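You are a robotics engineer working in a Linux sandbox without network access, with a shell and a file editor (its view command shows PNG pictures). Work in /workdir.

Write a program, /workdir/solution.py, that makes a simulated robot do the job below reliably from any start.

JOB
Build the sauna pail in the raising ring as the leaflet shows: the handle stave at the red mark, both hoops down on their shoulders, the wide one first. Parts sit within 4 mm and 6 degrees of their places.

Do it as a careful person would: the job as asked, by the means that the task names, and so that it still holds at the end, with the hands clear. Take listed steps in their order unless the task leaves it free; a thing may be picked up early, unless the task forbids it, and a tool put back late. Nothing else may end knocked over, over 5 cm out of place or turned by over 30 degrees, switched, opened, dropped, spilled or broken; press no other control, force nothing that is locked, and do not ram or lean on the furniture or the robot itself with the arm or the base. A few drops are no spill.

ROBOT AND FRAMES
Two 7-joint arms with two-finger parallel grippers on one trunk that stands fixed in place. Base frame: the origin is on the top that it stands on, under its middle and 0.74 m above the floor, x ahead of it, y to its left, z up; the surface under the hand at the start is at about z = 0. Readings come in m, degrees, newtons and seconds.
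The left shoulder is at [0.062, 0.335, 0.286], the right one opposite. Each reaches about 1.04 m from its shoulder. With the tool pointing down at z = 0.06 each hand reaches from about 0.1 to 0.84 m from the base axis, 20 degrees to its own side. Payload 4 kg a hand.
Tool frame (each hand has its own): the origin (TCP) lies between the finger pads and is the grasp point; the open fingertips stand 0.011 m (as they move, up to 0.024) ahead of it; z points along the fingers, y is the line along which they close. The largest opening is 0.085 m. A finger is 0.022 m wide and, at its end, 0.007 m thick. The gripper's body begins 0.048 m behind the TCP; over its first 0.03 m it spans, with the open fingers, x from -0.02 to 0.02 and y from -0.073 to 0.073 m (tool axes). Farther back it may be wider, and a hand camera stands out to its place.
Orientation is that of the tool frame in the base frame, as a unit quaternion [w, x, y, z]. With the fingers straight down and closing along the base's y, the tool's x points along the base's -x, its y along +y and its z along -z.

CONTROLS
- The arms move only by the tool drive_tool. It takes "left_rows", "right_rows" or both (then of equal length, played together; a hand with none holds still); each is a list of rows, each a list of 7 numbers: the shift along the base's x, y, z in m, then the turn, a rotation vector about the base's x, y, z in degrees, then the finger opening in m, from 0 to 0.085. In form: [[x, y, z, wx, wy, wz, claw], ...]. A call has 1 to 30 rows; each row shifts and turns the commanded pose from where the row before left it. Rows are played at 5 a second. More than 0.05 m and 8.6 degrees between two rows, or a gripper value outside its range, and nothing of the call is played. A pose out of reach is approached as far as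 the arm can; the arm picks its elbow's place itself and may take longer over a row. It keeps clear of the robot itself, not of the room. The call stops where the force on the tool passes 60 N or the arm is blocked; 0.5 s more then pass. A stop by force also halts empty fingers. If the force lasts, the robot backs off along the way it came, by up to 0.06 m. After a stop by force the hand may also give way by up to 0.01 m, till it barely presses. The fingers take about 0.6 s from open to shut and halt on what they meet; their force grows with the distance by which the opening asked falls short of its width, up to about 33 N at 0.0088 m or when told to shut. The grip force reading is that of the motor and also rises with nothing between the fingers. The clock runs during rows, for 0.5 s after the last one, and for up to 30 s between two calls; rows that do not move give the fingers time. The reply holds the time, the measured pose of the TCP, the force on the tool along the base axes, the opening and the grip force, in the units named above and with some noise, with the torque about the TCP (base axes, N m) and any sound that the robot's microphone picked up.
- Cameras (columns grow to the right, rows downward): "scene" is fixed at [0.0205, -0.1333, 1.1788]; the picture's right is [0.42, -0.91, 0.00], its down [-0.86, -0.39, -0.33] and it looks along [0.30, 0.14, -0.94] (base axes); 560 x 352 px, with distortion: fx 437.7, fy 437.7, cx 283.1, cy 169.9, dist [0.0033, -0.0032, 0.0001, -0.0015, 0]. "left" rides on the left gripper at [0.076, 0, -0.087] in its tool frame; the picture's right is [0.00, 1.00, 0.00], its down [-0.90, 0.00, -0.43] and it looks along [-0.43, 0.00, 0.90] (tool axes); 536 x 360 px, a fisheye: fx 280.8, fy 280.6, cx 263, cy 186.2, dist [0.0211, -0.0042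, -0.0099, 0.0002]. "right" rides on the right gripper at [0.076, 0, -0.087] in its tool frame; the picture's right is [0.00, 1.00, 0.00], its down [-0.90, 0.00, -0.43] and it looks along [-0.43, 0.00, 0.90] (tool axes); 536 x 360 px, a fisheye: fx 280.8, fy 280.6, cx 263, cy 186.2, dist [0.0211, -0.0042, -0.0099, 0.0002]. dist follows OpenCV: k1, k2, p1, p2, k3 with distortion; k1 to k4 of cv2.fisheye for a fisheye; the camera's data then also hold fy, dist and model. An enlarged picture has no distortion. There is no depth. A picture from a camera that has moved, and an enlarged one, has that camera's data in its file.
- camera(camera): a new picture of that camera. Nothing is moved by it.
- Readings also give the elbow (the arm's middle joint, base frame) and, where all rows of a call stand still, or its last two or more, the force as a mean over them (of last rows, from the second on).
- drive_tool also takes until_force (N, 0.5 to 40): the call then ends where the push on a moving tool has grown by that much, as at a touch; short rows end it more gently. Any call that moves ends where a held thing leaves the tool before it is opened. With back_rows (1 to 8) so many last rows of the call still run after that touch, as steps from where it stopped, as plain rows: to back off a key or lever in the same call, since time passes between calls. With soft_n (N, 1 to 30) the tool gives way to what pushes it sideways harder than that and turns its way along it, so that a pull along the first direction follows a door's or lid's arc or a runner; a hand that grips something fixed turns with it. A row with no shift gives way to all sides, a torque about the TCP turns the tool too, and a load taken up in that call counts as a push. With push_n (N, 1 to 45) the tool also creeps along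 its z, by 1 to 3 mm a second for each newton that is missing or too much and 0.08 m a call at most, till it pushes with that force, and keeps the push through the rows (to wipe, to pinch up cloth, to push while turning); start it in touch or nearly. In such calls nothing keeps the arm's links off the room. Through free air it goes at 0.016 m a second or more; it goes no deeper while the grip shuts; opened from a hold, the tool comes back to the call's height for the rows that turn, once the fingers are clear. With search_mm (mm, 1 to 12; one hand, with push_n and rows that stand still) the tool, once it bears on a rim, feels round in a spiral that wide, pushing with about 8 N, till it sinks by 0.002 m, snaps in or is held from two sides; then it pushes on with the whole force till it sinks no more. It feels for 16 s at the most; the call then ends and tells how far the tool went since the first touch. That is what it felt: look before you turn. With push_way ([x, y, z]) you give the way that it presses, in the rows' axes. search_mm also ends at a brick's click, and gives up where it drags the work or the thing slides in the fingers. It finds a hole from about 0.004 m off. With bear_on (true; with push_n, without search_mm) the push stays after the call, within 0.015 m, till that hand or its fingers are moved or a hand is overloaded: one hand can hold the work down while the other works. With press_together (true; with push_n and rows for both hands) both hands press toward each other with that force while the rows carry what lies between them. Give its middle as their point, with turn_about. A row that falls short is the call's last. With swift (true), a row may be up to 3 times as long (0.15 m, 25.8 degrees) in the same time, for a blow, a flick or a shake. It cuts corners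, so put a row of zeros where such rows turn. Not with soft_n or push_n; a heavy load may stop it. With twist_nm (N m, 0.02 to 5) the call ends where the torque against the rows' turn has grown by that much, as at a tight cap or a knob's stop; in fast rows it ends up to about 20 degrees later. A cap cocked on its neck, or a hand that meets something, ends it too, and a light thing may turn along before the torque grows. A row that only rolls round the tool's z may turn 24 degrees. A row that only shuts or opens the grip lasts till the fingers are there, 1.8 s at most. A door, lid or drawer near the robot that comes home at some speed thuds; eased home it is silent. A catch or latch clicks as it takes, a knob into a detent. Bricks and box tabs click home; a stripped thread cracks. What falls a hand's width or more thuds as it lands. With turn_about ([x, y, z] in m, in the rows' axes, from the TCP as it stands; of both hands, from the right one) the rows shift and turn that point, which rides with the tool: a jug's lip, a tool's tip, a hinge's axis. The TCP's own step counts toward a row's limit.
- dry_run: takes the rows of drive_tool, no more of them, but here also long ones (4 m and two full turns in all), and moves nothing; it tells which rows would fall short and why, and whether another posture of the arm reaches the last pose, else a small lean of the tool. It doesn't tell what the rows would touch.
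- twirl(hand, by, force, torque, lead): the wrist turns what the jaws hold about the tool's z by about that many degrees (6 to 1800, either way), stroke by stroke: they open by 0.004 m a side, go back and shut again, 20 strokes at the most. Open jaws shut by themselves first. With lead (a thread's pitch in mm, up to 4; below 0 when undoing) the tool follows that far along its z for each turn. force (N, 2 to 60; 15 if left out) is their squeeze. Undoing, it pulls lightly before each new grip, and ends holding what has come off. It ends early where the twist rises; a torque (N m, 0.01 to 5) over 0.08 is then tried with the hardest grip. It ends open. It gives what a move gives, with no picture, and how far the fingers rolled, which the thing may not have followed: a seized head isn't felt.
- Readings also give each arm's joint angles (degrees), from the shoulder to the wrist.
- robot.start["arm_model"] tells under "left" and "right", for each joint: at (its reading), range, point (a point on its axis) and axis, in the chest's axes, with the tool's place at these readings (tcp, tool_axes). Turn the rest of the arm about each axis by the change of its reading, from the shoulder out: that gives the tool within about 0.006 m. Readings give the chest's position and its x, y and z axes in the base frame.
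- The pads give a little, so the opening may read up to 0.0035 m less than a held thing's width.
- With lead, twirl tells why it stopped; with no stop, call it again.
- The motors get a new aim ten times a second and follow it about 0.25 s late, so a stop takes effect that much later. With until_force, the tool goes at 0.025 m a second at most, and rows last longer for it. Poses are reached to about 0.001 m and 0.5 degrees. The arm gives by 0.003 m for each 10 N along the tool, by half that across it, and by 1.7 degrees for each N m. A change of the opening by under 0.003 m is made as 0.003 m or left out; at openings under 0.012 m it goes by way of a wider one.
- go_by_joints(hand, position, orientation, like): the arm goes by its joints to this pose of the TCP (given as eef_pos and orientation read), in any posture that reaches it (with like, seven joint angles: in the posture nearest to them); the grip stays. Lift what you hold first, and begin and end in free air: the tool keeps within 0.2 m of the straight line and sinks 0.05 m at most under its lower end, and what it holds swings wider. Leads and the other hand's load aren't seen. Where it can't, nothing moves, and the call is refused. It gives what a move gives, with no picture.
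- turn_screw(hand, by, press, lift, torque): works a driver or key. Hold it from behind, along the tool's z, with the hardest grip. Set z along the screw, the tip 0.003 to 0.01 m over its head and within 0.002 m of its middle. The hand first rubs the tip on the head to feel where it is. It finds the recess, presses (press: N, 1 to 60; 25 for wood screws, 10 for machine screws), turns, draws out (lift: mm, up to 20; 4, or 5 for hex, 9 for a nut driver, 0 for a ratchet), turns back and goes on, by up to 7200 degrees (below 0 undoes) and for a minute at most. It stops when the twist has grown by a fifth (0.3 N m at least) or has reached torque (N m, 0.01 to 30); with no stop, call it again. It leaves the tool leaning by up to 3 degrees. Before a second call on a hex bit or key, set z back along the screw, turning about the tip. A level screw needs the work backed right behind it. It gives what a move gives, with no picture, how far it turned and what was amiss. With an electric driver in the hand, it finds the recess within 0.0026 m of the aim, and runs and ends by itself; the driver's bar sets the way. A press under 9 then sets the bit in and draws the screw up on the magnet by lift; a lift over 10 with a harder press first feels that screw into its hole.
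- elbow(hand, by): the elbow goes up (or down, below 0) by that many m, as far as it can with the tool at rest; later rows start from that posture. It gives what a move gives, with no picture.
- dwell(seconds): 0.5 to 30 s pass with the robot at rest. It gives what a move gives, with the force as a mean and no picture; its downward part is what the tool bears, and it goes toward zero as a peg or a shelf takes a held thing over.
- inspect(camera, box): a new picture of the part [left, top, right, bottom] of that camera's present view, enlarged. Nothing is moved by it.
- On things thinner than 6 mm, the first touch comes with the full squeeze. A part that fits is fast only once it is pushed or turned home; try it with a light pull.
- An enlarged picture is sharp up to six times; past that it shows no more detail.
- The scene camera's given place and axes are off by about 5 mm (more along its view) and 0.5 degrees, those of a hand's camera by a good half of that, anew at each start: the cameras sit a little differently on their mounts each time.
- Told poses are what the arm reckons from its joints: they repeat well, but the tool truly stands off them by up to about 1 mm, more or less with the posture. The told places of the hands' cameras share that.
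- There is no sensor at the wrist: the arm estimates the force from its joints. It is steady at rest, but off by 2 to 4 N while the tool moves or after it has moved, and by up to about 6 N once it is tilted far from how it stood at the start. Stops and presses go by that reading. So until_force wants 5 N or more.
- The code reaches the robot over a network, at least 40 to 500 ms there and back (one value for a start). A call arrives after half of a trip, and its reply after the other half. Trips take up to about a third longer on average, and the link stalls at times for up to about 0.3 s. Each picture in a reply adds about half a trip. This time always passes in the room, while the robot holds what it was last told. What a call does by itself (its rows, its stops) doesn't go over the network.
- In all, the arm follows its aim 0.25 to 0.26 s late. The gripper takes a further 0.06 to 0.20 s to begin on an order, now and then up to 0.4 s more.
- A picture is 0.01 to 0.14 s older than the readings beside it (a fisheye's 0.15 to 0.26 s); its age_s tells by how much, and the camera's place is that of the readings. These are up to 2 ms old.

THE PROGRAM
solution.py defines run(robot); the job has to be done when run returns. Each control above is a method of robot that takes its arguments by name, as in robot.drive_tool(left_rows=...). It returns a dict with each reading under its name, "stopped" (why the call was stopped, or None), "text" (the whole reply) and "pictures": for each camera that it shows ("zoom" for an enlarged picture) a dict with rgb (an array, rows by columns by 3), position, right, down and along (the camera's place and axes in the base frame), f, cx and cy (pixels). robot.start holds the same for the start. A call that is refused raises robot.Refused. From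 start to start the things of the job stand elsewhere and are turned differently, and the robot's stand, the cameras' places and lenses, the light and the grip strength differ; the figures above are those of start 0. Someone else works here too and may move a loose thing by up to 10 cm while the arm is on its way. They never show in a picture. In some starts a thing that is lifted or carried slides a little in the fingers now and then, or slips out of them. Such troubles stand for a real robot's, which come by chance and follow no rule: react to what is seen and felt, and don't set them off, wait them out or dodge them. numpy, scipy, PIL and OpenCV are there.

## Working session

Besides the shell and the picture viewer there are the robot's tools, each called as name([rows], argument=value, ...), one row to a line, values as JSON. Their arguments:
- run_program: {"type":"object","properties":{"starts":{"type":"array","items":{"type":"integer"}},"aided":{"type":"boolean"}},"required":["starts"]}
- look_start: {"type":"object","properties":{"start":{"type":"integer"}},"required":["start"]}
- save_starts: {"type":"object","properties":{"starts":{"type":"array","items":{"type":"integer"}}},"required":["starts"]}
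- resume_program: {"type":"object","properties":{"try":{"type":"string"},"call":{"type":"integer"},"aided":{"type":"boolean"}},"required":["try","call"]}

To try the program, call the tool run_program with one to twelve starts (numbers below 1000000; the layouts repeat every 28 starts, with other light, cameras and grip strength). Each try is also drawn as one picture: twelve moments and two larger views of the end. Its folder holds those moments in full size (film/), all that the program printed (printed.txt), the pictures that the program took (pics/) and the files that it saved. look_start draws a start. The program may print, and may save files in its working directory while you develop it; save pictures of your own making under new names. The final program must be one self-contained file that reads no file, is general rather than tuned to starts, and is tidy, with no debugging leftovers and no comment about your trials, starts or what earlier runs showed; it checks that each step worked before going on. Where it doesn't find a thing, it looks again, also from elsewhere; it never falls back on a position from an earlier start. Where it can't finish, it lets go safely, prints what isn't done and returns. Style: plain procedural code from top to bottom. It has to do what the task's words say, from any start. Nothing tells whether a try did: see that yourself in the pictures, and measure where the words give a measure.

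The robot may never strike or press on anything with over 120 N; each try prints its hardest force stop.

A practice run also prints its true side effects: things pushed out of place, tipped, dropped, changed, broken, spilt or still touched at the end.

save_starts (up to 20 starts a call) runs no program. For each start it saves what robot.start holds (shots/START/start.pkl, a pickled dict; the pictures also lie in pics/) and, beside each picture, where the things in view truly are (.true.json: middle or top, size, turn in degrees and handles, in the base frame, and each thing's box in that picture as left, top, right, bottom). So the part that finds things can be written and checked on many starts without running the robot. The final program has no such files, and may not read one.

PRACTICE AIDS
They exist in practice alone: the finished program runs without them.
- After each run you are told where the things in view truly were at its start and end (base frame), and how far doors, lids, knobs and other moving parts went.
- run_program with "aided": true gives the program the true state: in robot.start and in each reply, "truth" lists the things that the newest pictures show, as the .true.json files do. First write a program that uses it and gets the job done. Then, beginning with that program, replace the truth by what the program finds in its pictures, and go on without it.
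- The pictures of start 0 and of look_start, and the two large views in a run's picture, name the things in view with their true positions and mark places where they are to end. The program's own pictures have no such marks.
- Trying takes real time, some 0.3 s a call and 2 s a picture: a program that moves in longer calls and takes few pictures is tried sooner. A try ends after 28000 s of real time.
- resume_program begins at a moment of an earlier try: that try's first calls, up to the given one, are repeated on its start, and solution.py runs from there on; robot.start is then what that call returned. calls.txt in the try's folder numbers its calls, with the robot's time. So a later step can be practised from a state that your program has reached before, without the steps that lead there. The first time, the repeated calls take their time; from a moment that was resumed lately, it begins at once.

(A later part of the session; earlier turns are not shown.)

```bash
cd /workdir && cat src/75_seat*
```

```text
# ---------------------------------------------------------------- standing the staves in the ring

def next_slot():
    """The first empty place, counted anticlockwise from the red mark; None if the ring is full."""
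    return min(set(range(STAVES)) - {stave.slot for stave in S.seated}, default=None)


def way_in(slot, outward=0.0):
    """A stave's poses over and outside of its place, beside its neighbours, between them, and home."""
    wide_berth = 0.03 if slot in (1, STAVES - 1) else 0.015
    steps = shift([wide_berth, 0.014, outward, outward], 0, GROOVE_FLOOR + np.array([0.14, 0.033, 0.03, 0]))
    return S.ring @ turn("z", slot * SECTOR) @ steps @ SEATED


def seated_stave(slot):
    return SimpleNamespace(shape=S.plain if slot else S.handle, pose=way_in(slot)[3], slot=slot)


def plan_seat(hand, hold, start=None):
    """The postures in which this hand, with this hold, stands a stave in the next place, or None."""
    tools = way_in(next_slot()) @ hold
    along = np.array([tools[0] + share * (tools[1] - tools[0]) for share in (0, 0.3, 0.6)] + list(tools[1:]))
    gap = min(box_gap(moved_balls(along, hand_balls(0.011)), clutter()).min(),
              tool_gaps(tools[3:], np.array([PINCH_OPENING]), clutter())[0])
    if gap < 0.0:
        return None
    return choose(hand, tools[None], [200 * max(0, 0.004 - gap)], hand_balls(PINCH_OPENING), clutter(),
                  parked_arm(OTHER[hand]), 0.1, start)


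def seating_holds(hand, shape):
    """The top holds with which this hand can stand a stave in the next place, and their costs."""
    holds, costs = top_holds(shape)
    plans = [plan_seat(hand, hold, S.parked[hand]) for hold in holds]
    costs = costs + [plan[2] if plan else np.inf for plan in plans]
    return holds[np.isfinite(costs)], costs[np.isfinite(costs)]


def plan_stave(stave, hands, least_gap):
    """How to take a stave: by its top if it stands and can go straight in, else across it."""
    plans = []
    if stave.pose[2, 2] > 0.8:
        for hand in hands:
            holds, costs = seating_holds(hand, stave.shape)
            plans.append(plan_take(stave, hand, holds, np.full(len(holds), PINCH_OPENING), costs, least_gap))
    direct = any(plans)
    if not direct:
        for hand in hands:
            pinches = seating_holds(OTHER[hand], stave.shape)[0]
            holds, openings, costs = side_holds(stave, pinches)
            plans.append(plan_take(stave, hand, holds, openings, costs + 8 * (len(pinches) == 0), least_gap))
    plan = min(filter(None, plans), key=lambda plan: plan.cost, default=None)
    if plan:
        plan.direct = direct
    return plan


def plan_handover(giver, taker):
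    """The taker's hold and both arms' postures for passing the stave over free table, or None."""
    stave = S.held[giver]
    given = inverse(stave.grip)
    holds, costs = seating_holds(taker, stave.shape)
    giving = moved_balls(given, hand_balls(S.width[giver] + 0.016))
    gaps = np.min([ball_gap(moved_balls(holds @ shift(z=-back), hand_balls(0.036)), giving) for back in (0, 0.03)], 0)
    costs = costs + 100 * np.maximum(0, 0.012 - gaps)
    for k in [k for k in np.argsort(costs) if gaps[k] > 0.003][:4]:
        spots = S.random.uniform([0.25, -0.35, 0.2], [0.48, 0.35, 0.3], (20000, 3))
        places = pose(Rotation.random(len(spots), S.random).as_matrix(), spots)
        gives, takes = places @ given, places @ holds[k]
        aside = np.abs(spots[:, 1] - S.ring[1, 3])
        keep = ((gives[:, 2, 2] < -0.3) & (takes[:, 2, 2] < -0.3) & (aside > 0.17) & (aside < 0.4)
                & ((takes - gives)[:, 1, 2] * SIDE[giver] > 0.5))
        gives, takes = gives[keep][:300], takes[keep][:300]
        total = 3 * gives[:, 2, 3]
        for hand, tools in ((giver, gives), (taker, takes)):
            index, joints, strain = postures(hand, tools)
            least = np.full(len(tools), np.inf)
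            np.minimum.at(least, index, strain + effort(S.joints[hand], joints))
            total = total + least
        for n in np.argsort(total)[:20]:
            give = choose(giver, (gives[n] @ shift(z=[-0.07, 0]))[None], [0], carried_balls(giver), obstacles(),
                          standing_arm(taker))
            if give:
                other = np.concatenate(whole_arm(giver, give[1][1:], hand_balls(S.width[giver])), 1)[0]
                receive = choose(taker, (takes[n] @ shift(z=[-0.08, 0]))[None], [0], hand_balls(0.036), obstacles(),
                                 other[other[:, 3] > 0.021])
                if receive:
                    return holds[k], give[1][1], receive[1][0]
    return None


def hand_over(giver):
    """Passes the stave to the other hand, which takes it by its top; returns whether it could."""
    taker, stave = OTHER[giver], S.held[giver]
    for _ in range(3):
        park(taker)
        plan = plan_handover(giver, taker) if len(seating_holds(taker, stave.shape)[0]) else None
        if plan is None:
            return False
        hold, giving, taking = plan
        travel(giver, giving)
        set_fingers(taker, 0.036)
        grips = stave.grip @ TURNED_OVER
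        pics = watch(giver, grips)[:-1] if S.width[giver] < 0.025 else []
        travel(taker, taking)
        pics += [snap(hand, held_points(giver).mean(0), 0.1) for hand in HANDS]
        distance, angle = check_grip(giver, pics, grips)
        if distance < 0.01 and angle < 10:
            break
    else:
        return False
    goal = S.tool[giver] @ stave.grip @ hold
    feel_to(taker, goal @ shift(z=-0.04))
    feel_to(taker, goal, 10)
    set_fingers(taker, 0.0)
    if not 0.004 < S.width[taker] < 0.016:
        let_go(taker, 0.036, 0.08)
        raise Setback(f"the {taker} hand did not get hold of the stave's top")
    stave.grip, S.held[taker] = inverse(S.tool[taker]) @ S.tool[giver] @ stave.grip, stave
    let_go(giver, S.width[giver] + 0.02, 0.07)
    return True


def watch(hand, grips, slack=FREE):
    """Pictures of the held part: face on from the other hand, till one is clear, and from its own."""
    if S.width[hand] < EMPTY:
        raise Setback(f"a part has slipped out of the {hand} hand")
    points = held_points(hand)
    target, directions = points.mean(0), upward([[40], [52], [64]], np.arange(0.0, 360.0, 20.0))
    eyes, body = target + 0.3 * directions, moved_balls(S.tool[hand], hand_balls(S.width[hand]))
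    sight = np.insert(np.linspace(target + 0.04 * directions, eyes, 12, axis=1), 3, 0.0, axis=2)
    costs = 3 * (1 - np.abs(directions @ S.tool[hand][:3, 1])) + 100 * np.maximum(0, 0.015 - ball_gap(sight, body))
    costs += [1.5 * behind(eye, 3 * points - 2 * eye, not_staves()).mean() for eye in eyes]
    pics = []
    for _ in range(3):
        pic = look(OTHER[hand], target, directions, 0.3, 0.13, costs)
        if pic is None:
            break
        pics.append(pic)
        if find_grip(hand, [pic], grips, slack)[1] > 0.45:
            break
        costs += near_to(directions, pic.eye[:3, 3] - target)
    return pics + [snap(hand, target, 0.1)]


def present(hand):
    """Brings the pinched stave over the next place and measures there how it is held."""
    stave = S.held[hand]
    plan = plan_seat(hand, inverse(stave.grip))
    for _ in range(2):
        if plan:
            park(OTHER[hand])
            travel(hand, plan[1][0])
            grips = pinched_grips(stave)
            _, angle = check_grip(hand, watch(hand, grips, PINCHED), grips, PINCHED)
            plan = plan_seat(hand, inverse(stave.grip))
            if plan and angle < 20:
                return
    raise Setback("the stave cannot go in as it is held")


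def seat(hand):
    """Stands the held stave in the next place of the ring and checks that it stands there."""
    stave, slot = S.held[hand], next_slot()
    S.begun = max(S.begun, slot + 1)
    for outward in (-0.0004, -0.002, 0.0012, -0.0034):
        present(hand)
        way = way_in(slot, outward)
        tools = way @ inverse(stave.grip)
        for goal in (tools[1], tools[2], shift(z=-0.002) @ tools[3]):
            if drive(hand, goal, 0.004, until_force=10):
                break
        if S.width[hand] < EMPTY:
            raise Setback("the stave slipped out on its way down")
        if (S.tool[hand] @ stave.grip)[2, 3] < way[3, 2, 3] + 0.004:
            break
        for goal in tools[2::-1]:
            if goal[2, 3] > S.tool[hand][2, 3] - 0.004:
                feel_to(hand, goal, 25)
    else:
        raise Setback("the stave does not go down into the groove")
    let_go(hand, PINCH_OPENING)
    drive(hand, shift(z=0.05) @ S.tool[hand])
    S.seated.append(seated_stave(slot))
    if not stands(S.seated[-1], [snap(side, way[3, :3, 3], 0.12) for side in HANDS]):
        S.stock_taken = False


def round_about(stave):
    """Boxes of what may hide a stave in the groove."""
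    others = [other for other in S.seated if other is not stave]
    return boxes_of(others) + [(S.ring, np.array([0.09, 0.09, RING_TOP]))]


def crown_share(stave, T, pics):
    return align(pics, stave.shape.crown, T, (0.003, 0.002, 0.0015), round_about(stave), CLOSE)[1]


def stands(stave, pics):
    """Whether the pictures show the stave upright in its place."""
    log("stands", stave.slot, "%.2f" % crown_share(stave, stave.pose, pics))
    if crown_share(stave, stave.pose, pics) > 0.39:
        return True
    T, _ = fit(pics, stave.shape, [stave.pose], round_about(stave), tries=2)
    off = np.linalg.norm(difference(stave.pose, T) * [1, 1, 0.4, 0.03, 0.03, 0.02])
    return off < 0.0045 and crown_share(stave, T, pics) > 0.39


def find_askew(stave, pics):
    """Seeks a stave that leans in its place in the groove; returns whether it is there."""
    sideways, outward = combinations(np.arange(-30, 31, 5), [-6, 0, 6, 12])
    corner = shift(0, -0.02 * np.sign(sideways), -HALF_LENGTH)
    guesses = stave.pose @ corner @ turn("x", sideways) @ turn("y", outward) @ inverse(corner)
    stave.pose, stave.share = fit(pics, stave.shape, guesses, round_about(stave))
    return min(stave.share, crown_share(stave, stave.pose, pics)) > 0.34


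def pail_views(tilt, side=90):
    """Pictures of the pail from about this far round to the left and to the right."""
    pics, swerves = [], np.array([0, 20, -20, 40, -40])
    for hand in HANDS:
        park(OTHER[hand])
        directions = upward([[tilt], [tilt - 8]], side * SIDE[hand] + swerves)
        pics.append(look(hand, placed(S.ring, [0, 0, 0.09]), directions, 0.33, 0.13, np.abs(swerves) / 30 + [[0], [0.5]]))
    if not all(pics):
        raise Setback("the cameras get no view of the pail")
    return pics


def check_pail():
    """Notes in which of the places begun a stave stands upright; returns the staves that lean."""
    begun = doubtful = S.seated = [seated_stave(slot) for slot in range(S.begun)]
    pics = []
    for tilt, side in ((35, 115), (20, 90), (45, 70)):
        if doubtful:
            pics += pail_views(tilt, side)
            doubtful = [stave for stave in doubtful if not stands(stave, pics[-2:])]
    leaning = [stave for stave in doubtful if find_askew(stave, pics)]
    S.seated = [stave for stave in begun if all(stave is not one for one in doubtful)]
    return leaning


def in_the_way(slot):
    """The loose staves that lie where the next stave has to come down."""
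    way = way_in(slot)
    balls = moved_balls(np.linspace(way[1:], way[0], 6).reshape(-1, 4, 4), S.plain.balls)
    return [stave for stave in S.loose if box_gap(balls, boxes_of([stave])).min() < 0.004]


def next_stave():
    """Picks the stave to take next, with a plan: what is in the way first, then from the ring out."""
    wanted = [stave for stave in S.loose if (stave.shape is S.handle) == (next_slot() == 0)]
    if not wanted:
        raise Setback("no stave for the next place is to be seen")
    wanted = in_the_way(next_slot()) or sorted(wanted, key=lambda stave: (
        min(apart(stave.pose, S.ring)[0], 0.2) - 0.03 * (stave.pose[2, 2] > 0.9)))
    near = sorted([stave for stave in S.loose if apart(stave.pose, wanted[0].pose)[0] < 0.16],
                  key=lambda stave: apart(stave.pose, wanted[0].pose)[0])
    for staves, least_gap in ((wanted, 0.003), (wanted, 0.001), (near, 0.001)):
        for stave in staves:
            plan = None if covered(stave) else plan_stave(stave, HANDS, least_gap)
            if plan:
                return stave, plan
    return min(near, key=covered), None


def add_stave():
    """Stands one more stave in the ring, or else moves one to where it is better taken."""
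    stave, plan = next_stave()
    hand = plan.hand if plan else HANDS[int(stave.pose[1, 3] < 0)]
    pics = study(hand, stave)
    if covered(stave):
        return
    plan = plan_stave(stave, [hand], 0.0005) or plan_stave(stave, [OTHER[hand]], 0.0005)
    if plan is None:
        plan = plan_drag(stave, hand) or plan_drag(stave, OTHER[hand])
        if plan is None:
            raise Setback("a stave can be neither taken nor slid out")
        drag(stave, plan)
        return
    hand = plan.hand
    take(stave, plan, pics)
    fits = (stave.shape is S.handle) == (next_slot() == 0) and not in_the_way(next_slot())
    if fits and plan.direct:
        seat(hand)
    elif fits and hand_over(hand):
        seat(OTHER[hand])
    else:
        put_down(hand)
        S.stock_taken = False
```

```bash
cd /workdir && cat src/80_hoops* src/90_run*
```

```text
# ---------------------------------------------------------------- putting the hoops on

def wall_holds(hoop):
    """Holds that pinch a hoop's wall from its upper side, and their costs."""
    radius, _, half_height = hoop.shape.corners.max(0)
    angle, roll, flip = combinations(np.arange(0, 360, 15), [0, 20, -20, 45, -45], [90, -90])
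    bare = 0.007 + 0.007 * np.sin(np.radians(np.abs(roll)))
    holds = (turn("z", angle) @ shift(radius - 0.0013, 0, bare - half_height) @ turn("x", 180 + roll)
             @ turn("z", flip) @ shift(z=-finger_reach(0.002)))
    down = (hoop.pose @ holds)[:, 2, 2]
    return holds[down < -0.3], (2.5 * (1 + down) + np.abs(roll) / 10)[down < -0.3]


def take_hoop(hoop):
    """Measures a hoop from close by and lifts it by its wall; returns the hand that holds it."""
    hand = HANDS[int(hoop.pose[1, 3] < 0)]
    park(OTHER[hand])
    hiders = not_staves() + boxes_of(S.loose)
    pics = close_views(hand, placed(hoop.pose, hoop.shape.balls[:, :3]), hoop.pose[:3, 2], hiders)
    hoop.pose, share = fit(pics, hoop.shape, [hoop.pose], hiders)
    log("hoop share", share)
    if share < 0.3:
        raise Setback("a hoop is not where it was seen")
    holds, costs = wall_holds(hoop)
    for hand in (hand, OTHER[hand]):
        plan = plan_take(hoop, hand, holds, np.full(len(holds), PINCH_OPENING), costs, 0.002)
        if plan:
            take(hoop, plan, pics)
            check_grip(hand, watch(hand, hoop.grip[None]), hoop.grip[None])
            return hand
    raise Setback("a hoop cannot be taken as it lies")


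def way_over(hoop, angles):
    """Tool poses (n, 6, 4, 4) that put the hoop on, with the hand at these angles from the red mark.

    The hoop passes well outside of the handle, comes down tilted, hooks its far side behind the
    staves, and then sinks its near side till the fingers stand just over the staves' tops."""
    radius, _, half_height = hoop.shape.corners.max(0)
    tips = placed(inverse(hoop.grip), [(x, 0, finger_reach(0.002)) for x in (-0.011, 0.011)])
    bare = tips[:, 2].min() + half_height
    if bare < 0.002:
        raise Setback("the fingers cover too much of the hoop to put it on")
    pinched_at = np.degrees(np.arctan2(tips[:, 1].mean(), tips[:, 0].mean()))
    hold = shift(-radius, 0, half_height) @ turn("z", -pinched_at) @ inverse(hoop.grip)
    near_side = shift(radius + np.array([-0.002, -0.002, -0.002, -0.003, 0.0012, 0.0012]), 0,
                      PAIL_TOP + np.array([0.15, 0.045, 0.025, 0.005, 0.002, 0.0005 - bare]))
    berth = shift([0.013, 0.013, 0, 0, 0, 0])
    return S.ring @ berth @ turn("z", angles)[:, None] @ near_side @ turn("y", [-6, -6, -6, -6, -6, -3]) @ hold


def bring_over(hand):
    """Brings the held hoop over the pail, measures there how it is held, and returns its way down."""
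    hoop, angles = S.held[hand], np.arange(0.0, 360.0, 15.0)
    handle = boxes_of([stave for stave in S.seated if stave.slot == 0])
    for _ in range(3):
        tools = way_over(hoop, angles)
        gaps = tool_gaps(tools[:, -1], np.full(len(tools), PINCH_OPENING), handle + S.leaflet)
        park(OTHER[hand])
        best = choose(hand, tools, 100 * np.maximum(0, 0.04 - gaps), hand_balls(PINCH_OPENING), clutter(),
                      standing_arm(OTHER[hand]), 0.1)
        if best is None:
            break
        travel(hand, best[1][0])
        check_grip(hand, watch(hand, hoop.grip[None]), hoop.grip[None])
        tools = way_over(hoop, angles[best[:1],])[0]
        if apart(S.tool[hand], tools[0])[1] < 10:
            return tools
    raise Setback("the hoop cannot go on as it is held")


def slip_over(hand):
    """Lowers the held hoop over the handle and the staves' tops, and lets it slide down them."""
    for _ in range(3):
        tools = bring_over(hand)
        for goal in tools:
            if drive(hand, goal, 0.005, until_force=7):
                break
        if S.width[hand] < EMPTY or S.tool[hand][2, 3] < tools[-1, 2, 3] + 0.003:
            let_go(hand, 0.016)
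            rise(hand)
            return
        feel_to(hand, shift(z=tools[0, 2, 3] - S.tool[hand][2, 3]) @ S.tool[hand])
    raise Setback("the hoop does not go over the staves")


def rim(hoop, poses, side):
    """Points along the hoop's lower (-1) or upper (1) rim."""
    radius, _, half_height = hoop.shape.corners.max(0)
    return placed(poses, circle(radius, side * half_height, 36))


def find_on_pail(hoop, shoulder):
    """How the hoop hangs on the pail, where it shows as a copper-red band on the pale staves; or None."""
    radius, _, half_height = hoop.shape.corners.max(0)
    lift, tilt, side = combinations(np.arange(-0.0015, 0.09, 0.0015), [0, 1, 2, 4, 7, 10, 13, 16, 20], np.arange(0, 360, 20))
    poses = S.ring @ turn("z", side) @ shift(z=shoulder + half_height + lift) @ turn("y", tilt)
    heights = rim(hoop, poses, -1)[..., 2]
    poses = poses[(heights.min(1) > shoulder - 0.002) & (heights.max(1) < PAIL_TOP + 0.006)]
    scores = 0.0
    for pic in pail_views(55):
        red = np.log((pic.rgb[..., 0] + 0.02) / (pic.rgb[..., 1] + 0.02))
        red = np.clip((red - np.median(red)) / 0.3, 0, 1)
        points = placed(poses, circle(radius, 0, 36))
        front = (unit(points - poses[:, None, :3, 3]) * unit(pic.eye[:3, 3] - points)).sum(-1) > 0.25
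        shown = front & in_view(pic, points)
        for z, weight in ((-half_height - 0.002, -1), (0.002 - half_height, 1), (half_height - 0.001, 1), (half_height + 0.004, -1)):
            colours = sample(red, project(pic, placed(poses, circle(radius, z, 36))))
            scores = scores + weight * (colours * shown).sum(1) / (4 * shown.sum(1) + 4)
    log("band score", "%.2f" % scores.max())
    return poses[scores.argmax()] if scores.max() > 0.4 else None


def press_hoop(hoop):
    """Presses the highest side of a hoop that has stuck on the staves down with shut fingers."""
    top = rim(hoop, hoop.pose, 1)
    point, tilt = (k.astype(int) for k in combinations(np.argsort(-top[:, 2])[:7], [12, 20, 30]))
    outward = np.degrees(np.arctan2(*(top[point] - S.ring[:3, 3]).T[1::-1]))
    touch = (shift(*top[point].T) @ turn("z", outward) @ turn("y", tilt) @ turn("x", 180)
             @ shift(0.0095, 0, -finger_reach(0)))
    sequences = shift(z=[0.15, 0.01]) @ touch[:, None]
    gaps = box_gap(moved_balls(sequences[:, 1], hand_balls(0)[hand_balls(0)[:, 3] > 0.01]), clutter(hoop))
    costs = tilt / 20 + 300 * (top[:, 2].max() - top[point, 2]) + 1000 * np.maximum(0, 0.004 - gaps)
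    plans = [(choose(hand, sequences, costs, hand_balls(0), clutter(), parked_arm(OTHER[hand]), 0.1), hand) for hand in HANDS]
    best, hand = min(plans, key=lambda plan: plan[0][2] if plan[0] else np.inf)
    if best is None:
        raise Setback("no hand gets to the hoop to press it down")
    park(OTHER[hand])
    travel(hand, best[1][0])
    set_fingers(hand, 0.0)
    feel_to(hand, sequences[best[0], 1])
    down = unit([np.cos(np.radians(outward[best[0]])), np.sin(np.radians(outward[best[0]])), -20])
    drive(hand, shift(*0.03 * down) @ S.tool[hand], 0.003, until_force=12)
    feel_to(hand, sequences[best[0], 0], 25)


def add_hoop():
    """Puts the next hoop on, and helps it down if it hangs on the staves' tops or sticks below them."""
    hoop, shoulder = S.hoops[S.hoops_on], GROOVE_FLOOR + SHOULDERS[S.hoops_on]
    hanging = find_on_pail(hoop, shoulder) if S.stalls or hoop.pose is None else None
    if hanging is None:
        if hoop.pose is None:
            raise Setback("the next hoop is neither on the table nor on the pail")
        if S.hoops_on == 0:
            check_pail()
        if next_slot() is not None:
            raise Setback("a stave does not stand in its place")
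        slip_over(take_hoop(hoop))
        hanging = find_on_pail(hoop, shoulder)
    for _ in range(4):
        if hanging is None:
            raise Setback("the hoop has not stayed on the pail")
        hoop.pose, highest = hanging, rim(hoop, hanging, -1)[:, 2].max()
        if highest < shoulder + 0.003:
            S.hoops_on += 1
            return
        if highest > PAIL_TOP - 0.004:
            slip_over(take_hoop(hoop))
        else:
            press_hoop(hoop)
        hanging = find_on_pail(hoop, shoulder)
    raise Setback("a hoop does not go down onto its shoulder")


# ---------------------------------------------------------------- the job

def begin(robot):
    S.robot, S.random = robot, np.random.default_rng(0)
    S.arms = {hand: arm_model(hand) for hand in HANDS}
    S.zeros = {hand: np.zeros(7) for hand in HANDS}
    S.mount_error = {hand: np.eye(4) for hand in HANDS}
    S.claw, S.held = dict.fromkeys(HANDS, OPEN), dict.fromkeys(HANDS)
    S.tool, S.joints, S.width, S.mount, S.parked, S.racks = {}, {}, {}, {}, {}, {}
    note(robot.start)
    for hand in HANDS:
        tool = pose(np.transpose(robot.start["arm_model"][hand]["tool_axes"]), robot.start[hand + "_eef_pos"])
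        S.mount[hand] = inverse(tool) @ camera_pose(robot.start["pictures"][hand])
    S.plain, S.handle = stave_shape(False), stave_shape(True)
    S.hoops = [SimpleNamespace(shape=hoop_shape(*size), pose=None) for size in ((0.0772, 0.022), (0.0721, 0.014))]
    S.loose, S.seated, S.leaflet, S.ring_pics = [], [], [], []
    S.begun = S.hoops_on = S.surveys = S.stalls = 0
    S.stock_taken = False


def free_hands():
    """Gets both hands up and empty, laying down what they hold."""
    for hand in HANDS:
        if S.held[hand] is not None:
            set_fingers(hand, 0.0)
        if S.width[hand] < EMPTY:
            S.held[hand] = None
        if S.held[hand] is None and S.width[hand] < 0.02:
            set_fingers(hand, PINCH_OPENING)
        rise(hand)
    for hand in HANDS:
        if S.held[hand] is not None:
            put_down(hand)


def take_stock():
    """Frees the hands and finds out how everything stands."""
    free_hands()
    if not S.ring_pics:
        find_ring()
    S.loose = check_pail() if next_slot() is not None else []
    survey()
    S.stock_taken = True


def work():
    """Does the next thing: a hoop that has fallen against the staves is cleared off before they are mended."""
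    fallen = [hoop for hoop in S.hoops if hoop.pose is not None and apart(hoop.pose, S.ring)[0] < 0.18]
    if next_slot() is None:
        add_hoop()
    elif fallen:
        put_down(take_hoop(fallen[0]))
        S.stock_taken = False
    else:
        add_stave()


def build():
    """Works on until the pail is built, or until too many rounds in a row have brought it no further."""
    for _ in range(100):
        if S.hoops_on == 2 or S.stalls == PATIENCE:
            break
        done = len(S.seated) + S.hoops_on
        try:
            if not S.stock_taken:
                take_stock()
            work()
        except (Setback, S.robot.Refused) as setback:
            print("Setback:", setback)
            S.stock_taken = False
        S.stalls = 0 if len(S.seated) + S.hoops_on > done else S.stalls + 1


def withdraw():
    """Lets go of whatever is still held, low over the table, and takes the arms out of the way."""
    for step in (free_hands, lambda: park("left"), lambda: park("right")):
        try:
            step()
        except (Setback, S.robot.Refused) as setback:
            print("Setback:", setback)
    for hand in HANDS:
        if S.held[hand] is not None:
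            drive(hand, shift(z=-S.tool[hand][2, 3]) @ S.tool[hand], 0.005, until_force=7)
            set_fingers(hand, OPEN)
            S.held[hand] = None
            rise(hand)


def run(robot):
    begin(robot)
    build()
    withdraw()
    missing = [f"{STAVES - len(S.seated)} of the staves"] * (len(S.seated) < STAVES)
    missing += ["the wide hoop", "the narrow hoop"][S.hoops_on:]
    print("Not in place: " + ", ".join(missing) if missing else "The pail is built.")
```

```bash
cd /workdir && cat tools/f.sh tools/ev.sh tools/mk.sh tools/traces.py; ls runs | tail -15; for s in 29 30 31 33 35 36 41 37 39 56 60 66; do echo == $s; grep -h "Setback" runs/011_start$s/printed.txt | sort | uniq -c; done
```

```text
f () 
{ 
    awk -v a=$2 -v b=$3 '/^\[/{n=substr($0,2,4)+0} n>=a&&n<=b' runs/$1/log.txt | grep -v "snap ->" | cut -c1-${4:-165}
}
#!/bin/bash
# ev.sh run from to : high level events
awk -v a=${2:-0} -v b=${3:-99999} '/^\[/{n=substr($0,2,4)+0} n>=a&&n<=b' /workdir/runs/$1/log.txt | grep -E "^\[" | grep -E "take <|SETBACK|put_down|drag|plan_handover|left the tool|SOUND|\] seat |press_hoop|study ->" | grep -v "SETBACK.*left the tool" | sed -E 's/\[pic,pic\]//; s/stopped.*left the tool.*/LEFT TOOL/; s/ +/ /g' | cut -c1-${4:-130}
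#!/bin/bash
# mk.sh [dev [resume-checkpoint]] : builds solution.py
cd /workdir
python3 - "$@" <<'PY'
import glob,sys
src="\n\n\n".join(open(f).read().strip("\n") for f in sorted(glob.glob('src/*.py')))+"\n"
if len(sys.argv)>1:
    dev=open('tools/dev.py').read()
    line=[l for l in dev.split("\n") if l.startswith('exec(open("/workdir/tools/traces.py")')][0]
    dev=dev.replace(line,open('tools/traces.py').read())
    if len(sys.argv)>2: dev=dev.replace("RESUME = None","RESUME = %r"%("/workdir/"+sys.argv[2]))
    src+=dev
open('solution.py','w').write(src); compile(src,'s','exec'); print(len(src.split("\n")),"lines")
PY
LIMIT = 12
CLOCK = 3300
class Enough(BaseException): pass
for _n in "take drag take_hoop slip_over hand_over seat put_down free_hands find_ring press_hoop check_pail".split(): traced(_n)
traced("survey", world)
traced("calibrate", lambda r, *a: "%.2f mm %s" % (r * 1000, S.ring[:2, 3]))
traced("study", lambda r, hand, s: brief(s) + " %.2f " % s.share + true_off(s.pose, s.shape))
traced("next_stave", lambda r: brief(r), True)
traced("plan_handover", lambda r, *a: r is not None, True)
traced("fit", lambda r, pics, shape, *a: "%.2f %s" % (r[1], true_off(r[0], shape)), True) if 0 else None
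traced("check_grip", lambda r, hand, *a: "%.1f mm %.1f deg " % (r[0] * 1000, r[1]) + true_off(S.tool[hand] @ S.held[hand].grip, S.held[hand].shape))
traced("stands", lambda r, s, *a: "%s %s" % (r, true_off(s.pose, s.shape)))
traced("find_askew", lambda r, s, *a: "%s %.2f %s" % (r, s.share, true_off(s.pose, s.shape)))
traced("snap", lambda r, hand, *a: hand, True)
_add_stave = add_stave
def add_stave():
    checkpoint()
    if len(S.seated) >= LIMIT: raise Enough()
    _add_stave()
def resumed():
    S.ring_pics = [0]; S.stock_taken = True; S.stalls = 0; upgrade(); build(); withdraw()
def upgrade():
    S.begun = getattr(S, "begun", len(S.seated))
    for shape, handle in ((S.plain, False), (S.handle, True)): vars(shape).update(vars(stave_shape(handle)))
_add_hoop = add_hoop
def add_hoop():
    checkpoint(); _add_hoop()
traced("find_on_pail", lambda r, hoop, *a: ("None " if r is None else "z %.4f tilt %.0f " % (r[2, 3], np.degrees(np.arccos(r[2, 2])))) + str([(t["name"], t["centre"], t.get("tilt")) for t in D.truth or [] if "hoop" in t["name"]]))
010_start38
010_start40
010_start41
011_start29
011_start30
011_start31
011_start33
011_start35
011_start36
011_start37
011_start39
011_start41
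011_start56
011_start60
011_start66
== 29
      3 Setback: a part is no longer where it was measured
      1 Setback: a stave does not stand in its place
      1 Setback: a stave is not where it was seen
      8 Setback: no stave for the next place is to be seen
      2 Setback: the left hand did not lift its part
== 30
== 31
      1 Setback: a part is no longer where it was measured
      1 Setback: the right hand did not lift its part
== 33
      1 Setback: the left hand does not hold its part as it should
      1 Setback: the right hand does not hold its part as it should
== 35
      1 Setback: the left hand did not lift its part
      1 Setback: the left hand does not hold its part as it should
      1 Setback: the right hand did not lift its part
== 36
      1 Setback: the left arm was stopped: stopped (left hand): the held thing left the tool; the commanded pose is now the measured one
      1 Setback: the left hand did not lift its part
== 41
      1 Setback: a part is no longer where it was measured
      6 Setback: a stave can be neither taken nor slid out
== 37
      1 Setback: the left arm was stopped: stopped (left hand): the held thing left the tool; the commanded pose is now the measured one
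      1 Setback: the left hand did not lift its part
== 39
      1 Setback: a stave is not where it was seen
== 56
== 60
      1 Setback: a part is no longer where it was measured
      1 Setback: a stave does not stand in its place
     13 Setback: no stave for the next place is to be seen
      1 Setback: the left arm was stopped: stopped (left hand): the held thing left the tool; the commanded pose is now the measured one
== 66
      1 Setback: a part is no longer where it was measured
      1 Setback: the left hand did not lift its part
      1 Setback: the left hand does not hold its part as it should
```

```bash
cd /workdir && cat tools/dev.py tools/replay.py; cat tmp/takes.py tmp/c.py tmp/v.py
```

```text
# ================================================================ development wrapper
import pickle, os, traceback, copy
D = SimpleNamespace(calls=[], n=0, depth=0, out=None, truth={}, offline=False, start=None)
RESUME = None
np.set_printoptions(precision=4, suppress=True, linewidth=200)

def log(*a):
    line = "[%4d %6.1f] " % (D.n, getattr(S, "reply", {}).get("clock", 0)) + "  " * D.depth + " ".join(str(x) for x in a)
    D.out.write(line + "\n"); D.out.flush()

def slim(reply):
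    r = dict(reply)
    if r.get("pictures"):
        r["pictures"] = {k: {a: b for a, b in v.items() if a != "rgb"} for k, v in r["pictures"].items()}
    return r

class Spy:
    def __init__(self, robot, start):
        self.robot, self.start, self.Refused = robot, start, robot.Refused
    def __getattr__(self, name):
        def call(**kw):
            if S.reply["clock"] > CLOCK: log("CLOCK CAP"); raise Enough()
            try:
                reply = getattr(self.robot, name)(**kw)
            except self.Refused as e:
                D.n += 1; D.calls.append((name, kw, str(e))); log("REFUSED", name, e); raise
            D.n += 1
            D.calls.append((name, kw, slim(reply)))
            if reply.get("truth"): D.truth = reply["truth"]
            if name == "drive_tool":
                for h in HANDS:
                    if h + "_rows" in kw:
                        s = np.array(kw[h + "_rows"])
                        log("drive", h[0], (s[:, :3].sum(0) * 1000).round(1), s[:, 3:6].sum(0).round(1), "claw", s[-1, 6], {k: v for k, v in kw.items() if "rows" not in k or k == "back_rows"} or "",
                            "F", reply[h + "_contact_force"], "w", reply[h + "_grip_width"], reply["stopped"] or "")
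            elif reply.get("stopped"): log(name, "STOPPED", reply["stopped"])
            text = reply.get("text", "")
            for word in ("thud", "click", "crack", "sound", "heard"):
                if word in text: log("SOUND", [l for l in text.split("\n") if word in l]); break
            return reply
        return call

def true_off(T, shape):
    if not D.truth: return ""
    c = placed(T, [0, 0, 0.036 if shape is S.handle else 0])
    t = min(D.truth, key=lambda t: np.linalg.norm(t["centre"] - c))
    return "truth %s %s tilt %s (mine %.0f)" % (t["name"], ((t["centre"] - c) * 1000).round(0), t.get("tilt"), np.degrees(np.arccos(T[2, 2])))

def brief(x):
    if isinstance(x, SimpleNamespace):
        if hasattr(x, "rgb"): return "pic"
        if hasattr(x, "shape") and getattr(x, "pose", None) is not None:
            return "<%s %s z%.2f>" % ("handle" if x.shape is S.handle else "stave" if x.shape is S.plain else "part", x.pose[:3, 3].round(3), x.pose[2, 2])
        if hasattr(x, "hold"): return "<plan %s open %.3f cost %.1f %s>" % (x.hand, x.opening, x.cost, "direct" if getattr(x, "direct", 0) else "")
        return "ns"
    if isinstance(x, (list, tuple)): return "[" + ",".join(brief(y) for y in x[:4]) + "]"
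    if isinstance(x, np.ndarray): return "array" if x.size > 7 else str(x)
    if isinstance(x, (float, np.floating)): return "%.4f" % x
    return str(x)[:40]

def traced(name, after=None, quiet=False):
    inner = globals().get(name)
    if inner is None: return
    def outer(*a, **k):
        if not quiet: log(name, *map(brief, a))
        D.depth += 1; t0 = time.process_time()
        try:
            r = inner(*a, **k)
        except Setback as e:
            if not getattr(e, "told", 0): e.told = 1; log("!!SETBACK in", name, e)
            raise
        finally:
            D.depth -= 1
        if after: log(name, "->", after(r, *a), "(%.1fs)" % (time.process_time() - t0))
        return r
    globals()[name] = outer

def checkpoint():
    if not D.offline:
        state = {k: v for k, v in vars(S).items() if k not in ("robot", "ring_pics")}
        pickle.dump((state, D.start), open("ck_%d.pkl" % D.n, "wb")); pickle.dump(D.calls, open("calls.pkl", "wb"))
    log("CHECKPOINT seated", len(S.seated), "hoops", S.hoops_on)

def world(*a):
    return "\n" + "\n".join("      %s %.2f %s" % (brief(p), getattr(p, "share", 0), true_off(p.pose, p.shape)) for p in S.loose + S.hoops[S.hoops_on:] + list(S.racks.values()) if p.pose is not None)

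exec(open("/workdir/tools/traces.py").read()) if os.path.exists("/workdir/tools/traces.py") else print("no traces")
_run = run

def run(robot):
    D.out = open(os.devnull if D.offline else "log.txt", "w") if D.out is None else D.out
    D.truth = robot.start.get("truth")
    try:
        if RESUME:
            state, D.start = pickle.load(open(RESUME, "rb")); vars(S).update(state)
            D.n = int(RESUME.split("_")[-1][:-4]); S.robot = Spy(robot, D.start); D.calls.append(("resume", RESUME, slim(robot.start)))
            note(robot.start); resumed()
        else:
            D.start = slim(robot.start); D.start["pictures"] = {k: dict(v, rgb=np.zeros(v["rgb"].shape[:2] + (0,))) for k, v in robot.start["pictures"].items()}
            D.calls.append(("start", None, D.start)); _run(Spy(robot, robot.start))
    except Enough:
        pass
    except Exception:
        log(traceback.format_exc()); print(traceback.format_exc()[-600:])
        if D.offline: raise
    finally:
        if not D.offline: pickle.dump(D.calls, open("calls.pkl", "wb"))
    print("seated", len(S.seated), "hoops", S.hoops_on, "setbacks", S.stalls, "clock", S.reply["clock"], "calls", D.n)
# exec this, then replay('runs/xxx', own=True/False)
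import sys,os,pickle,glob,cv2,time as _time
os.chdir('/workdir')
class Done(BaseException): pass
class Replay:
    class Refused(Exception): pass
    def __init__(self,folder,skip=0):
        self.folder=folder; self.calls=pickle.load(open(folder+'/calls.pkl','rb')); self.start=self.calls[0][2]; self.k=1
        self.n=int(self.calls[0][1].split('_')[-1][:-4]) if self.calls[0][0]=='resume' else 0
        self.files=sorted(glob.glob(folder+'/pics/*_zoom.png'),key=lambda f:int(f.split('/')[-1].split('_')[0]))[-sum(x[0]=='inspect' for x in self.calls):]
        self.n0=self.n; old=int(folder.split('/')[1][:3])<10
        while self.n<skip:
            c=self.calls[self.k]; self.k+=1
            if not isinstance(c[2],str): self.start=c[2] if c[0]!='inspect' else self.start
            self.n+=not(old and isinstance(c[2],str))
    def __getattr__(self,name):
        def call(**kw):
            if self.k>=len(self.calls): raise Done('end of log')
            n,k,r=self.calls[self.k]; self.k+=1
            if n!=name: raise Done('diverged at %d: %s vs %s'%(self.n,name,n))
            if isinstance(r,str): raise self.Refused(r)
            self.n+=1
            if name in('inspect','camera'):
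                r=dict(r,pictures={c:dict(v,rgb=cv2.imread(self.files[sum(x[0]=='inspect' for x in self.calls[:self.k])-1])[...,::-1]) for c,v in r['pictures'].items()})
            return r
        return call
def replay(folder,call=None,own=False):
    g=globals()
    if own: exec(compile(open(folder+'/solution.py').read(),folder+'/solution.py','exec'),g)
    else:
        for f in sorted(glob.glob('src/*.py'))+['tools/dev.py']: exec(compile(open(f).read(),f,'exec'),g)
    D.offline=True; D.out=sys.stdout; g['time']=SimpleNamespace(sleep=lambda s:None,process_time=_time.process_time,time=_time.time)
    R=Replay(folder,call or 0)
    g['RESUME']='%s/ck_%d.pkl'%(folder,call) if call else R.calls[0][1] if R.calls[0][0]=='resume' else None
    if 'patch' in g: patch()
    try: run(R)
    except Done as e: print('DONE',e)
exec(open('tools/offline.py').read())
import re
rows=[]
for folder in sorted(glob.glob('runs/%s*'%sys.argv[1])):
    L=open(folder+'/log.txt').read().split('\n'); C=pickle.load(open(folder+'/calls.pkl','rb'))
    cks=sorted(int(f.split('_')[-1][:-4]) for f in glob.glob(folder+'/ck_*.pkl')); seen=set()
    for i,l in enumerate(L):
        m=re.match(r'\[ *(\d+) +([\d.]+)\] take <(stave|handle) \[(.*?)\] z(.*?)> <plan (\w+) open (\S+) cost (\S+) (direct)?',l)
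        if not m or m[9] or float(m[2])>3000: continue
        n=int(m[1]); p=np.array(m[4].split(),float); hand=m[6]
        key=tuple((p/0.004).round())
        if key in seen: continue
        seen.add(key)
        blk=L[i+1:i+16]; cl=[b for b in blk if 'drive' in b and '[0. 0. 0.] [0. 0. 0.] claw 0.0 ' in b]
        if not cl or any('last look' not in b and 'SETBACK' in b for b in blk[:blk.index(cl[0])]): continue
        k=int(cl[0][1:5]); rep=C[k][2]; w,x,y,z=rep[hand+'_orientation']; R=Rotation.from_quat([x,y,z,w]).as_matrix()
        st=re.search(r'> (\d\.\d+) truth.*tilt (\d+)',L[i-1]); rest=blk[blk.index(cl[0])+1:][:5]
        cg=[re.search(r'-> (\S+) mm (\S+) deg',b) for b in rest if 'check_grip ->' in b]
        ww=re.search(r' w (\S+)',rest[0])[1]
        pitch=np.degrees(np.arcsin(abs(R[2,0]))); roll=np.degrees(np.arcsin(abs(R[2,1])))
        res='LEFT' if 'left the tool' in rest[0] else 'FAIL' if any('SETBACK' in b for b in rest[:2]) else '%s/%s'%cg[0].groups() if cg else '?'
        bad=res in('LEFT','FAIL','?') or float(cg[0][2])>4 or float(cg[0][1])>4
        rows.append((bad,'%s %4d %s z%.3f sh %s tilt %3s open %s cost %4s pitch %2.0f roll %2.0f Fz %5.1f w %.4f %s %s'%(folder[5:],n,m[3][0],p[2],st[1],st[2],m[7],m[8],pitch,roll,rep[hand+'_contact_force'][2],rep[hand+'_grip_width'],ww,res),pitch,roll,p[2],int(st[2])))
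print(len(rows),'takes')
for r in rows:
    if r[0] or r[2]>20 or r[3]>4: print('*' if r[0] else ' ',r[1])
import pickle,sys,numpy as np
from scipy.spatial.transform import Rotation
np.set_printoptions(precision=3,suppress=True,linewidth=200)
C=pickle.load(open(f'runs/{sys.argv[1]}/calls.pkl','rb')); a,b=int(sys.argv[2]),int(sys.argv[3])
for n in range(a,b+1):
    name,kw,rep=C[n]
    if isinstance(rep,str): print(n,name,'REFUSED'); continue
    h=kw.get('hand') or kw.get('camera') or ('left' if 'left_rows' in kw else 'right')
    if h+'_eef_pos' not in rep: print(n,name,h); continue
    w,x,y,z=rep[h+'_orientation']; R=Rotation.from_quat([x,y,z,w]).as_matrix()
    print(n,name[:8],h,rep['clock'],rep[h+'_eef_pos'],'z',R[:,2],'y',R[:,1],'w',rep[h+'_grip_width'],rep[h+'_contact_force'],kw.get('position') and np.array(kw['position']),rep['stopped'] and rep['stopped'][:50],[(t['name'],np.array(t['centre']),t.get('tilt')) for t in rep.get('truth') or [] if len(sys.argv)>4 and sys.argv[4] in t['name']])
exec(open('tmp/t_hoop.py').read())
r=sys.argv[1]; a,b=int(sys.argv[2]),int(sys.argv[3])
P=[p for p in runpics(r) if a<=p[0]<=b]; print([p[0] for p in P])
ims=[]
for p in P:
    im=cv2.imread(p[3])[...,::-1].copy(); im=cv2.resize(im,(450,450*im.shape[0]//im.shape[1])); cv2.putText(im,'%d %s'%(p[0],p[1][0]),(5,20),0,0.7,(0,255,255),2); ims.append(im)
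grid(ims,int(sys.argv[4]) if len(sys.argv)>4 else 4)
```

```bash
cd /workdir && . tools/f.sh; for s in 29 31 41 60 66; do echo == $s; grep -n -B6 "no longer where" runs/011_start$s/log.txt | grep -v "drive\|snap" | cut -c1-190; done
```

```text
== 29
355-[ 319 1104.5] study -> <stave [0.237 0.493 0.081] z0.99> 0.43 truth pail stave [ -2.   7. -15.] tilt 0 (mine 6) (2.4s)
356-[ 319 1104.5] take <stave [0.237 0.493 0.081] z0.99> <plan left open 0.026 cost 1.5 direct> [pic,pic]
359:[ 322 1115.2]   !!SETBACK in take a part is no longer where it was measured
--
445-[ 392 1316.5] study -> <stave [ 0.234 -0.195  0.065] z0.99> 0.49 truth pail stave [1. 6. 1.] tilt 0 (mine 8) (2.1s)
446-[ 392 1316.5] take <stave [ 0.234 -0.195  0.065] z0.99> <plan right open 0.026 cost 2.6 direct> [pic,pic]
449:[ 395 1326.6]   !!SETBACK in take a part is no longer where it was measured
--
490-[ 421 1430.1] study -> <stave [0.236 0.504 0.067] z0.99> 0.38 truth pail stave [-1. -4. -1.] tilt 0 (mine 6) (2.5s)
491-[ 421 1430.1] take <stave [0.236 0.504 0.067] z0.99> <plan left open 0.026 cost 2.1 direct> [pic,pic]
494:[ 424 1440.0]   !!SETBACK in take a part is no longer where it was measured
== 31
155-[ 150  446.0] study -> <stave [ 0.335 -0.351  0.065] z0.99> 0.38 truth pail stave [-0.  4.  1.] tilt 0 (mine 8) (2.7s)
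156-[ 150  446.0] take <stave [ 0.335 -0.351  0.065] z0.99> <plan right open 0.026 cost 0.9 direct> [pic,pic]
159:[ 153  453.9]   !!SETBACK in take a part is no longer where it was measured
== 41
157-[ 149  471.8] study -> <stave [0.235 0.458 0.066] z0.99> 0.45 truth pail stave [-0. -4.  0.] tilt 0 (mine 7) (2.2s)
158-[ 149  471.8] take <stave [0.235 0.458 0.066] z0.99> <plan left open 0.026 cost 2.2 direct> [pic,pic]
161:[ 152  482.5]   !!SETBACK in take a part is no longer where it was measured
== 60
450-[ 447 1176.6] study -> <stave [ 0.202 -0.035  0.019] z0.05> 0.44 truth pail stave [ 23.  15. -12.] tilt 95 (mine 87) (1.9s)
451-[ 447 1176.6] take <stave [ 0.202 -0.035  0.019] z0.05> <plan right open 0.060 cost 0.9 > [pic,pic]
454:[ 450 1189.9]   !!SETBACK in take a part is no longer where it was measured
== 66
172-[ 160  470.3] study -> <stave [0.335 0.354 0.065] z0.99> 0.45 truth pail stave [ 0. -4.  1.] tilt 0 (mine 7) (2.0s)
173-[ 160  470.3] take <stave [0.335 0.354 0.065] z0.99> <plan left open 0.026 cost 0.9 direct> [pic,pic]
176:[ 163  476.9]   !!SETBACK in take a part is no longer where it was measured
```

```bash
cd /workdir && cat tmp/t_hoop.py tools/offline.py tmp/stub2.py tmp/stub.py
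```

```text
exec(open('tools/offline.py').read())
def runpics(r):
    C=pickle.load(open(f'runs/{r}/calls.pkl','rb')); files=sorted(glob.glob(f'runs/{r}/pics/*_zoom.png'),key=lambda f:int(f.split('/')[-1].split('_')[0]))
    old=int(r[:3])<10; n=0; out=[]; k=0; last=C[0][2]
    for name,kw,rep in C[1:]:
        if isinstance(rep,str): n+=not old; continue
        n+=1
        if name=='inspect': out.append((n,kw['camera'],rep,files[k],last)); k+=1
        else: last=rep
    return out
def state(r,n):
    cks=sorted(int(f.split('_')[-1][:-4]) for f in glob.glob(f'runs/{r}/ck_*.pkl'))
    st,start=pickle.load(open(f'runs/{r}/ck_{max(c for c in cks if c<=n)}.pkl','rb')); vars(S).update(st); S.stalls=getattr(S,'stalls',0); S.robot=SimpleNamespace(start=start)
    for shape, handle in ((S.plain, False), (S.handle, True)): vars(shape).update(vars(stave_shape(handle)))
def dev(p):
    n,hand,rep,f,last=p; note(last); raw=dict(rep['pictures']['zoom'],rgb=cv2.imread(f)[...,::-1])
    balls=[mast_balls()]
    for side in HANDS: balls+=[part[0] for part in whole_arm(side,S.joints[side][None],hand_balls(S.width[side]))]
    return develop(hand,raw,S.joints[hand]-S.zeros[hand],np.vstack(balls))
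if __name__=='__main__' and sys.argv[0].endswith('t_hoop.py'):
  log=print
  for r in ('009_start0','009_start9'):
    P=runpics(r); state(r,P[-1][0]); pics=[dev(p) for p in P[-2:]]
    for use in (pics[:1],):
      pail_views=lambda t:use*2
      for k in (0,1):
        t0=time.time()
        try: T=find_on_pail(S.hoops[k],GROOVE_FLOOR+SHOULDERS[k]); print(r,k,T[2,3],np.degrees(np.arccos(T[2,2])),rim(S.hoops[k],T,-1)[:,2].max(),time.time()-t0)
        except Setback as e: print(e)
    P=[p for p in P if p[0]>0]; pics=[dev(p) for p in P[-9:-7]]
import pickle,glob,sys,os
os.chdir('/workdir')
for f in sorted(glob.glob('src/*.py')): exec(compile(open(f).read(),f,'exec'))
np.set_printoptions(precision=4,suppress=True,linewidth=170)
def load(st):
    D=pickle.load(open(f'data/{st}.pkl','rb'))
    S.robot=SimpleNamespace(start=D['start']); S.mount_error={h:np.eye(4) for h in HANDS}; S.random=np.random.default_rng(0)
    S.zeros={h:np.zeros(7) for h in HANDS}; S.tool={};S.joints={};S.width={};S.force={}
    S.arms={h:arm_model(h) for h in HANDS}; note(D['start'])
    c=f'data/{st}.cal'; dv=lambda l:develop(l['hand'],l['raw'],l['joints'][l['hand']],l['balls'])
    if os.path.exists(c): S.ring,S.mount_error,S.zeros=pickle.load(open(c,'rb'))
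    else:
        pics=[dv(l) for l in D['log'] if l['tag'] in('ring','survey')]; t0=time.time()
        S.ring=spot_ring(pics[0]); print('cal',st,round(calibrate(pics)*1000,2),S.ring[:2,3],heading(S.ring).round(2),round(time.time()-t0,1)); pickle.dump((S.ring,S.mount_error,S.zeros),open(c,'wb'))
    P={}
    for l in D['log']: P.setdefault(l['tag'],[]).append(dv(l))
    return P,D['truth']
def show(pic,mask=True):
    im=np.clip(pic.rgb*170,0,255).astype(np.uint8)
    if mask: im[pic.robot<9]=(im[pic.robot<9]*[0.6,0.6,1]+[0,0,0]).astype(np.uint8)
    return np.ascontiguousarray(im)
def grid(ims,cols,out='tmp/a.png',scale=1):
    h=max(i.shape[0] for i in ims);w=max(i.shape[1] for i in ims)
    ims=[np.pad(i if i.ndim==3 else np.dstack([i]*3),((0,h-i.shape[0]),(0,w-i.shape[1]),(0,0))) for i in ims]
    while len(ims)%cols: ims.append(ims[0]*0)
    M=np.vstack([np.hstack(ims[i:i+cols]) for i in range(0,len(ims),cols)])
    if scale!=1: M=cv2.resize(M,None,fx=scale,fy=scale,interpolation=cv2.INTER_AREA)
    cv2.imwrite(out,M[...,::-1])
STARTS=[0,1,2,4,5,7,9,10,12,13]
def overlay(pic,items,scale=1,hiders=()):
    im=show(pic,False)
    if scale!=1: im=cv2.resize(im,None,fx=scale,fy=scale,interpolation=cv2.INTER_CUBIC)
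    for shape,T in items:
        e,o=shown_edges(pic,shape,T,hiders)
        for uv,oo in zip((project(pic,placed(T,e[:,0]))+0.5)*scale-0.5,o):
            cv2.circle(im,tuple(np.round(uv).astype(int)),1 if scale>1 else 0,(0,0,255) if oo else (255,0,0),-1)
    return im
def crop(im,pic,point,half,scale=1):
    c=(project(pic,np.asarray(point))*scale).astype(int); im=np.pad(im,((half,half),(half,half),(0,0)))
    c=np.clip(c,0,im.shape[0]-2*half)
    return im[c[1]:c[1]+2*half,c[0]:c[0]+2*half]
def log(*a): pass
exec(open('tmp/stub.py').read().split("if sys.argv[0]")[0])
log=lambda *a:None
for f in ('65_spot',): 
    src=open('src/65_spot.py').read(); exec(src[src.index('def close_views'):src.index('def study')])
def snap(hand,target,radius):
    eye=S.tool[hand]@S.mount[hand]; eye=facing(target-eye[:3,3],[1,0,0],eye[:3,3])
    return SimpleNamespace(eye=eye,f=600.,centre=np.array([300.,300.]),robot=np.full((600,600),9.0),hand=hand)
spot_staves=lambda *a:None
identify=lambda pics,g,*a:SimpleNamespace(pose=g,share=0.9)
survey=lambda:print('survey')
Stub.verbose=False
_p=print
def print(*a,**k):
    if not (a and a[0]=='  drive'): _p(*a,**k)
r=sys.argv[1]; st(r,int(sys.argv[2])); S.robot.thick=0.0097; S.stock_taken=True; S.reply={'text':''}; S.parked={}
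for h in HANDS: park(h)
seq=[]
def find_on_pail(hoop,shoulder): return S.ring@shift(z=shoulder+hoop.shape.corners[:,2].max())
_a=add_stave
def add_stave():
    t0=time.time(); _a(); print('stave',len(S.seated),'%.1fs'%(time.time()-t0))
S.ring_pics=[0]
_pd=put_down
def put_down(hand):
    part=S.held[hand]; print('put_down',hand,next_slot(),[len(seating_holds(h,part.shape)[0]) for h in HANDS],S.ring[:2,3], part.pose[:3,3], inverse(part.grip)[:3,2:].T.round(3)); _pd(hand); print(' at',part.pose[:3,3])
    if part.shape in (S.plain,S.handle): S.loose.append(part)
t0=time.time(); build(); print(len(S.seated),S.hoops_on,S.stalls,time.time()-t0)
exec(open('tmp/t_hoop.py').read())
class Stub:
    class Refused(Exception): pass
    def __init__(s,start): s.start=start
    def drive_tool(s,**kw):
        for h in HANDS:
            if h+'_rows' in kw:
                r=np.array(kw[h+'_rows']); assert np.abs(r[:,:3]).max()<0.05 and np.abs(r[:,3:6]).max()<8.6 and len(r)<=30
                t=r.sum(0); G=S.tool[h].copy(); G[:3,:3]=Rotation.from_rotvec(np.radians(t[3:6])).as_matrix()@G[:3,:3]; G[:3,3]+=t[:3]
                j,ok=settle(h,S.joints[h][None],G[None]); S.joints[h]=j[0]; S.tool[h]=G; S.width[h]=max(r[-1,6],s.thick)
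                print('  drive',h,(t[:3]*1000).round(1),t[3:6].round(1),r[-1,6],ok[0],'rel',(G[:3,3]-S.ring[:3,3]).round(4), '' if S.held[h] is None else (G@S.held[h].grip)[:3,3]-S.ring[:3,3])
    def go_by_joints(s,hand,like,**k):
        S.joints[hand]=np.array(like)+S.zeros[hand]; S.tool[hand]=tool_poses(hand,S.joints[hand][None])[0]
note=lambda r:None
snap=lambda *a:1
close_views=lambda *a:[]
fit=lambda pics,shape,g,*a,**k:(g[0],0.9)
align=lambda pics,shape,g,*a,**k:(g,0.9)
def st(r,n): state(r,n); S.robot=Stub(S.robot.start); S.setbacks=0
if sys.argv[0].endswith('stub.py'):
    st('009_start0',576); S.robot.thick=0.0035
    hoop=S.hoops[1]; seq=[S.ring@shift(0,0.002,0.119)@turn('x',-13),S.ring@shift(0,0,0.11)@turn('x',4),S.ring@shift(0,0,0.103)]
    find_on_pail=lambda *a:seq.pop(0)
    add_hoop(); print(S.hoops_on)
    S.hoops_on=0; S.hoops[0].pose=S.ring@shift(z=0.06)@turn('y',-4); press_hoop(S.hoops[0])
    st('009_start0',275); S.robot.thick=0.0097; s=S.loose[0]; p=plan_stave(s,HANDS,0.001); take(s,p,[]); t0=time.time(); put_down(p.hand); print(s.pose,time.time()-t0)
    S.leaflet and check_pail(); S.loose.pop(0); add_stave()
```

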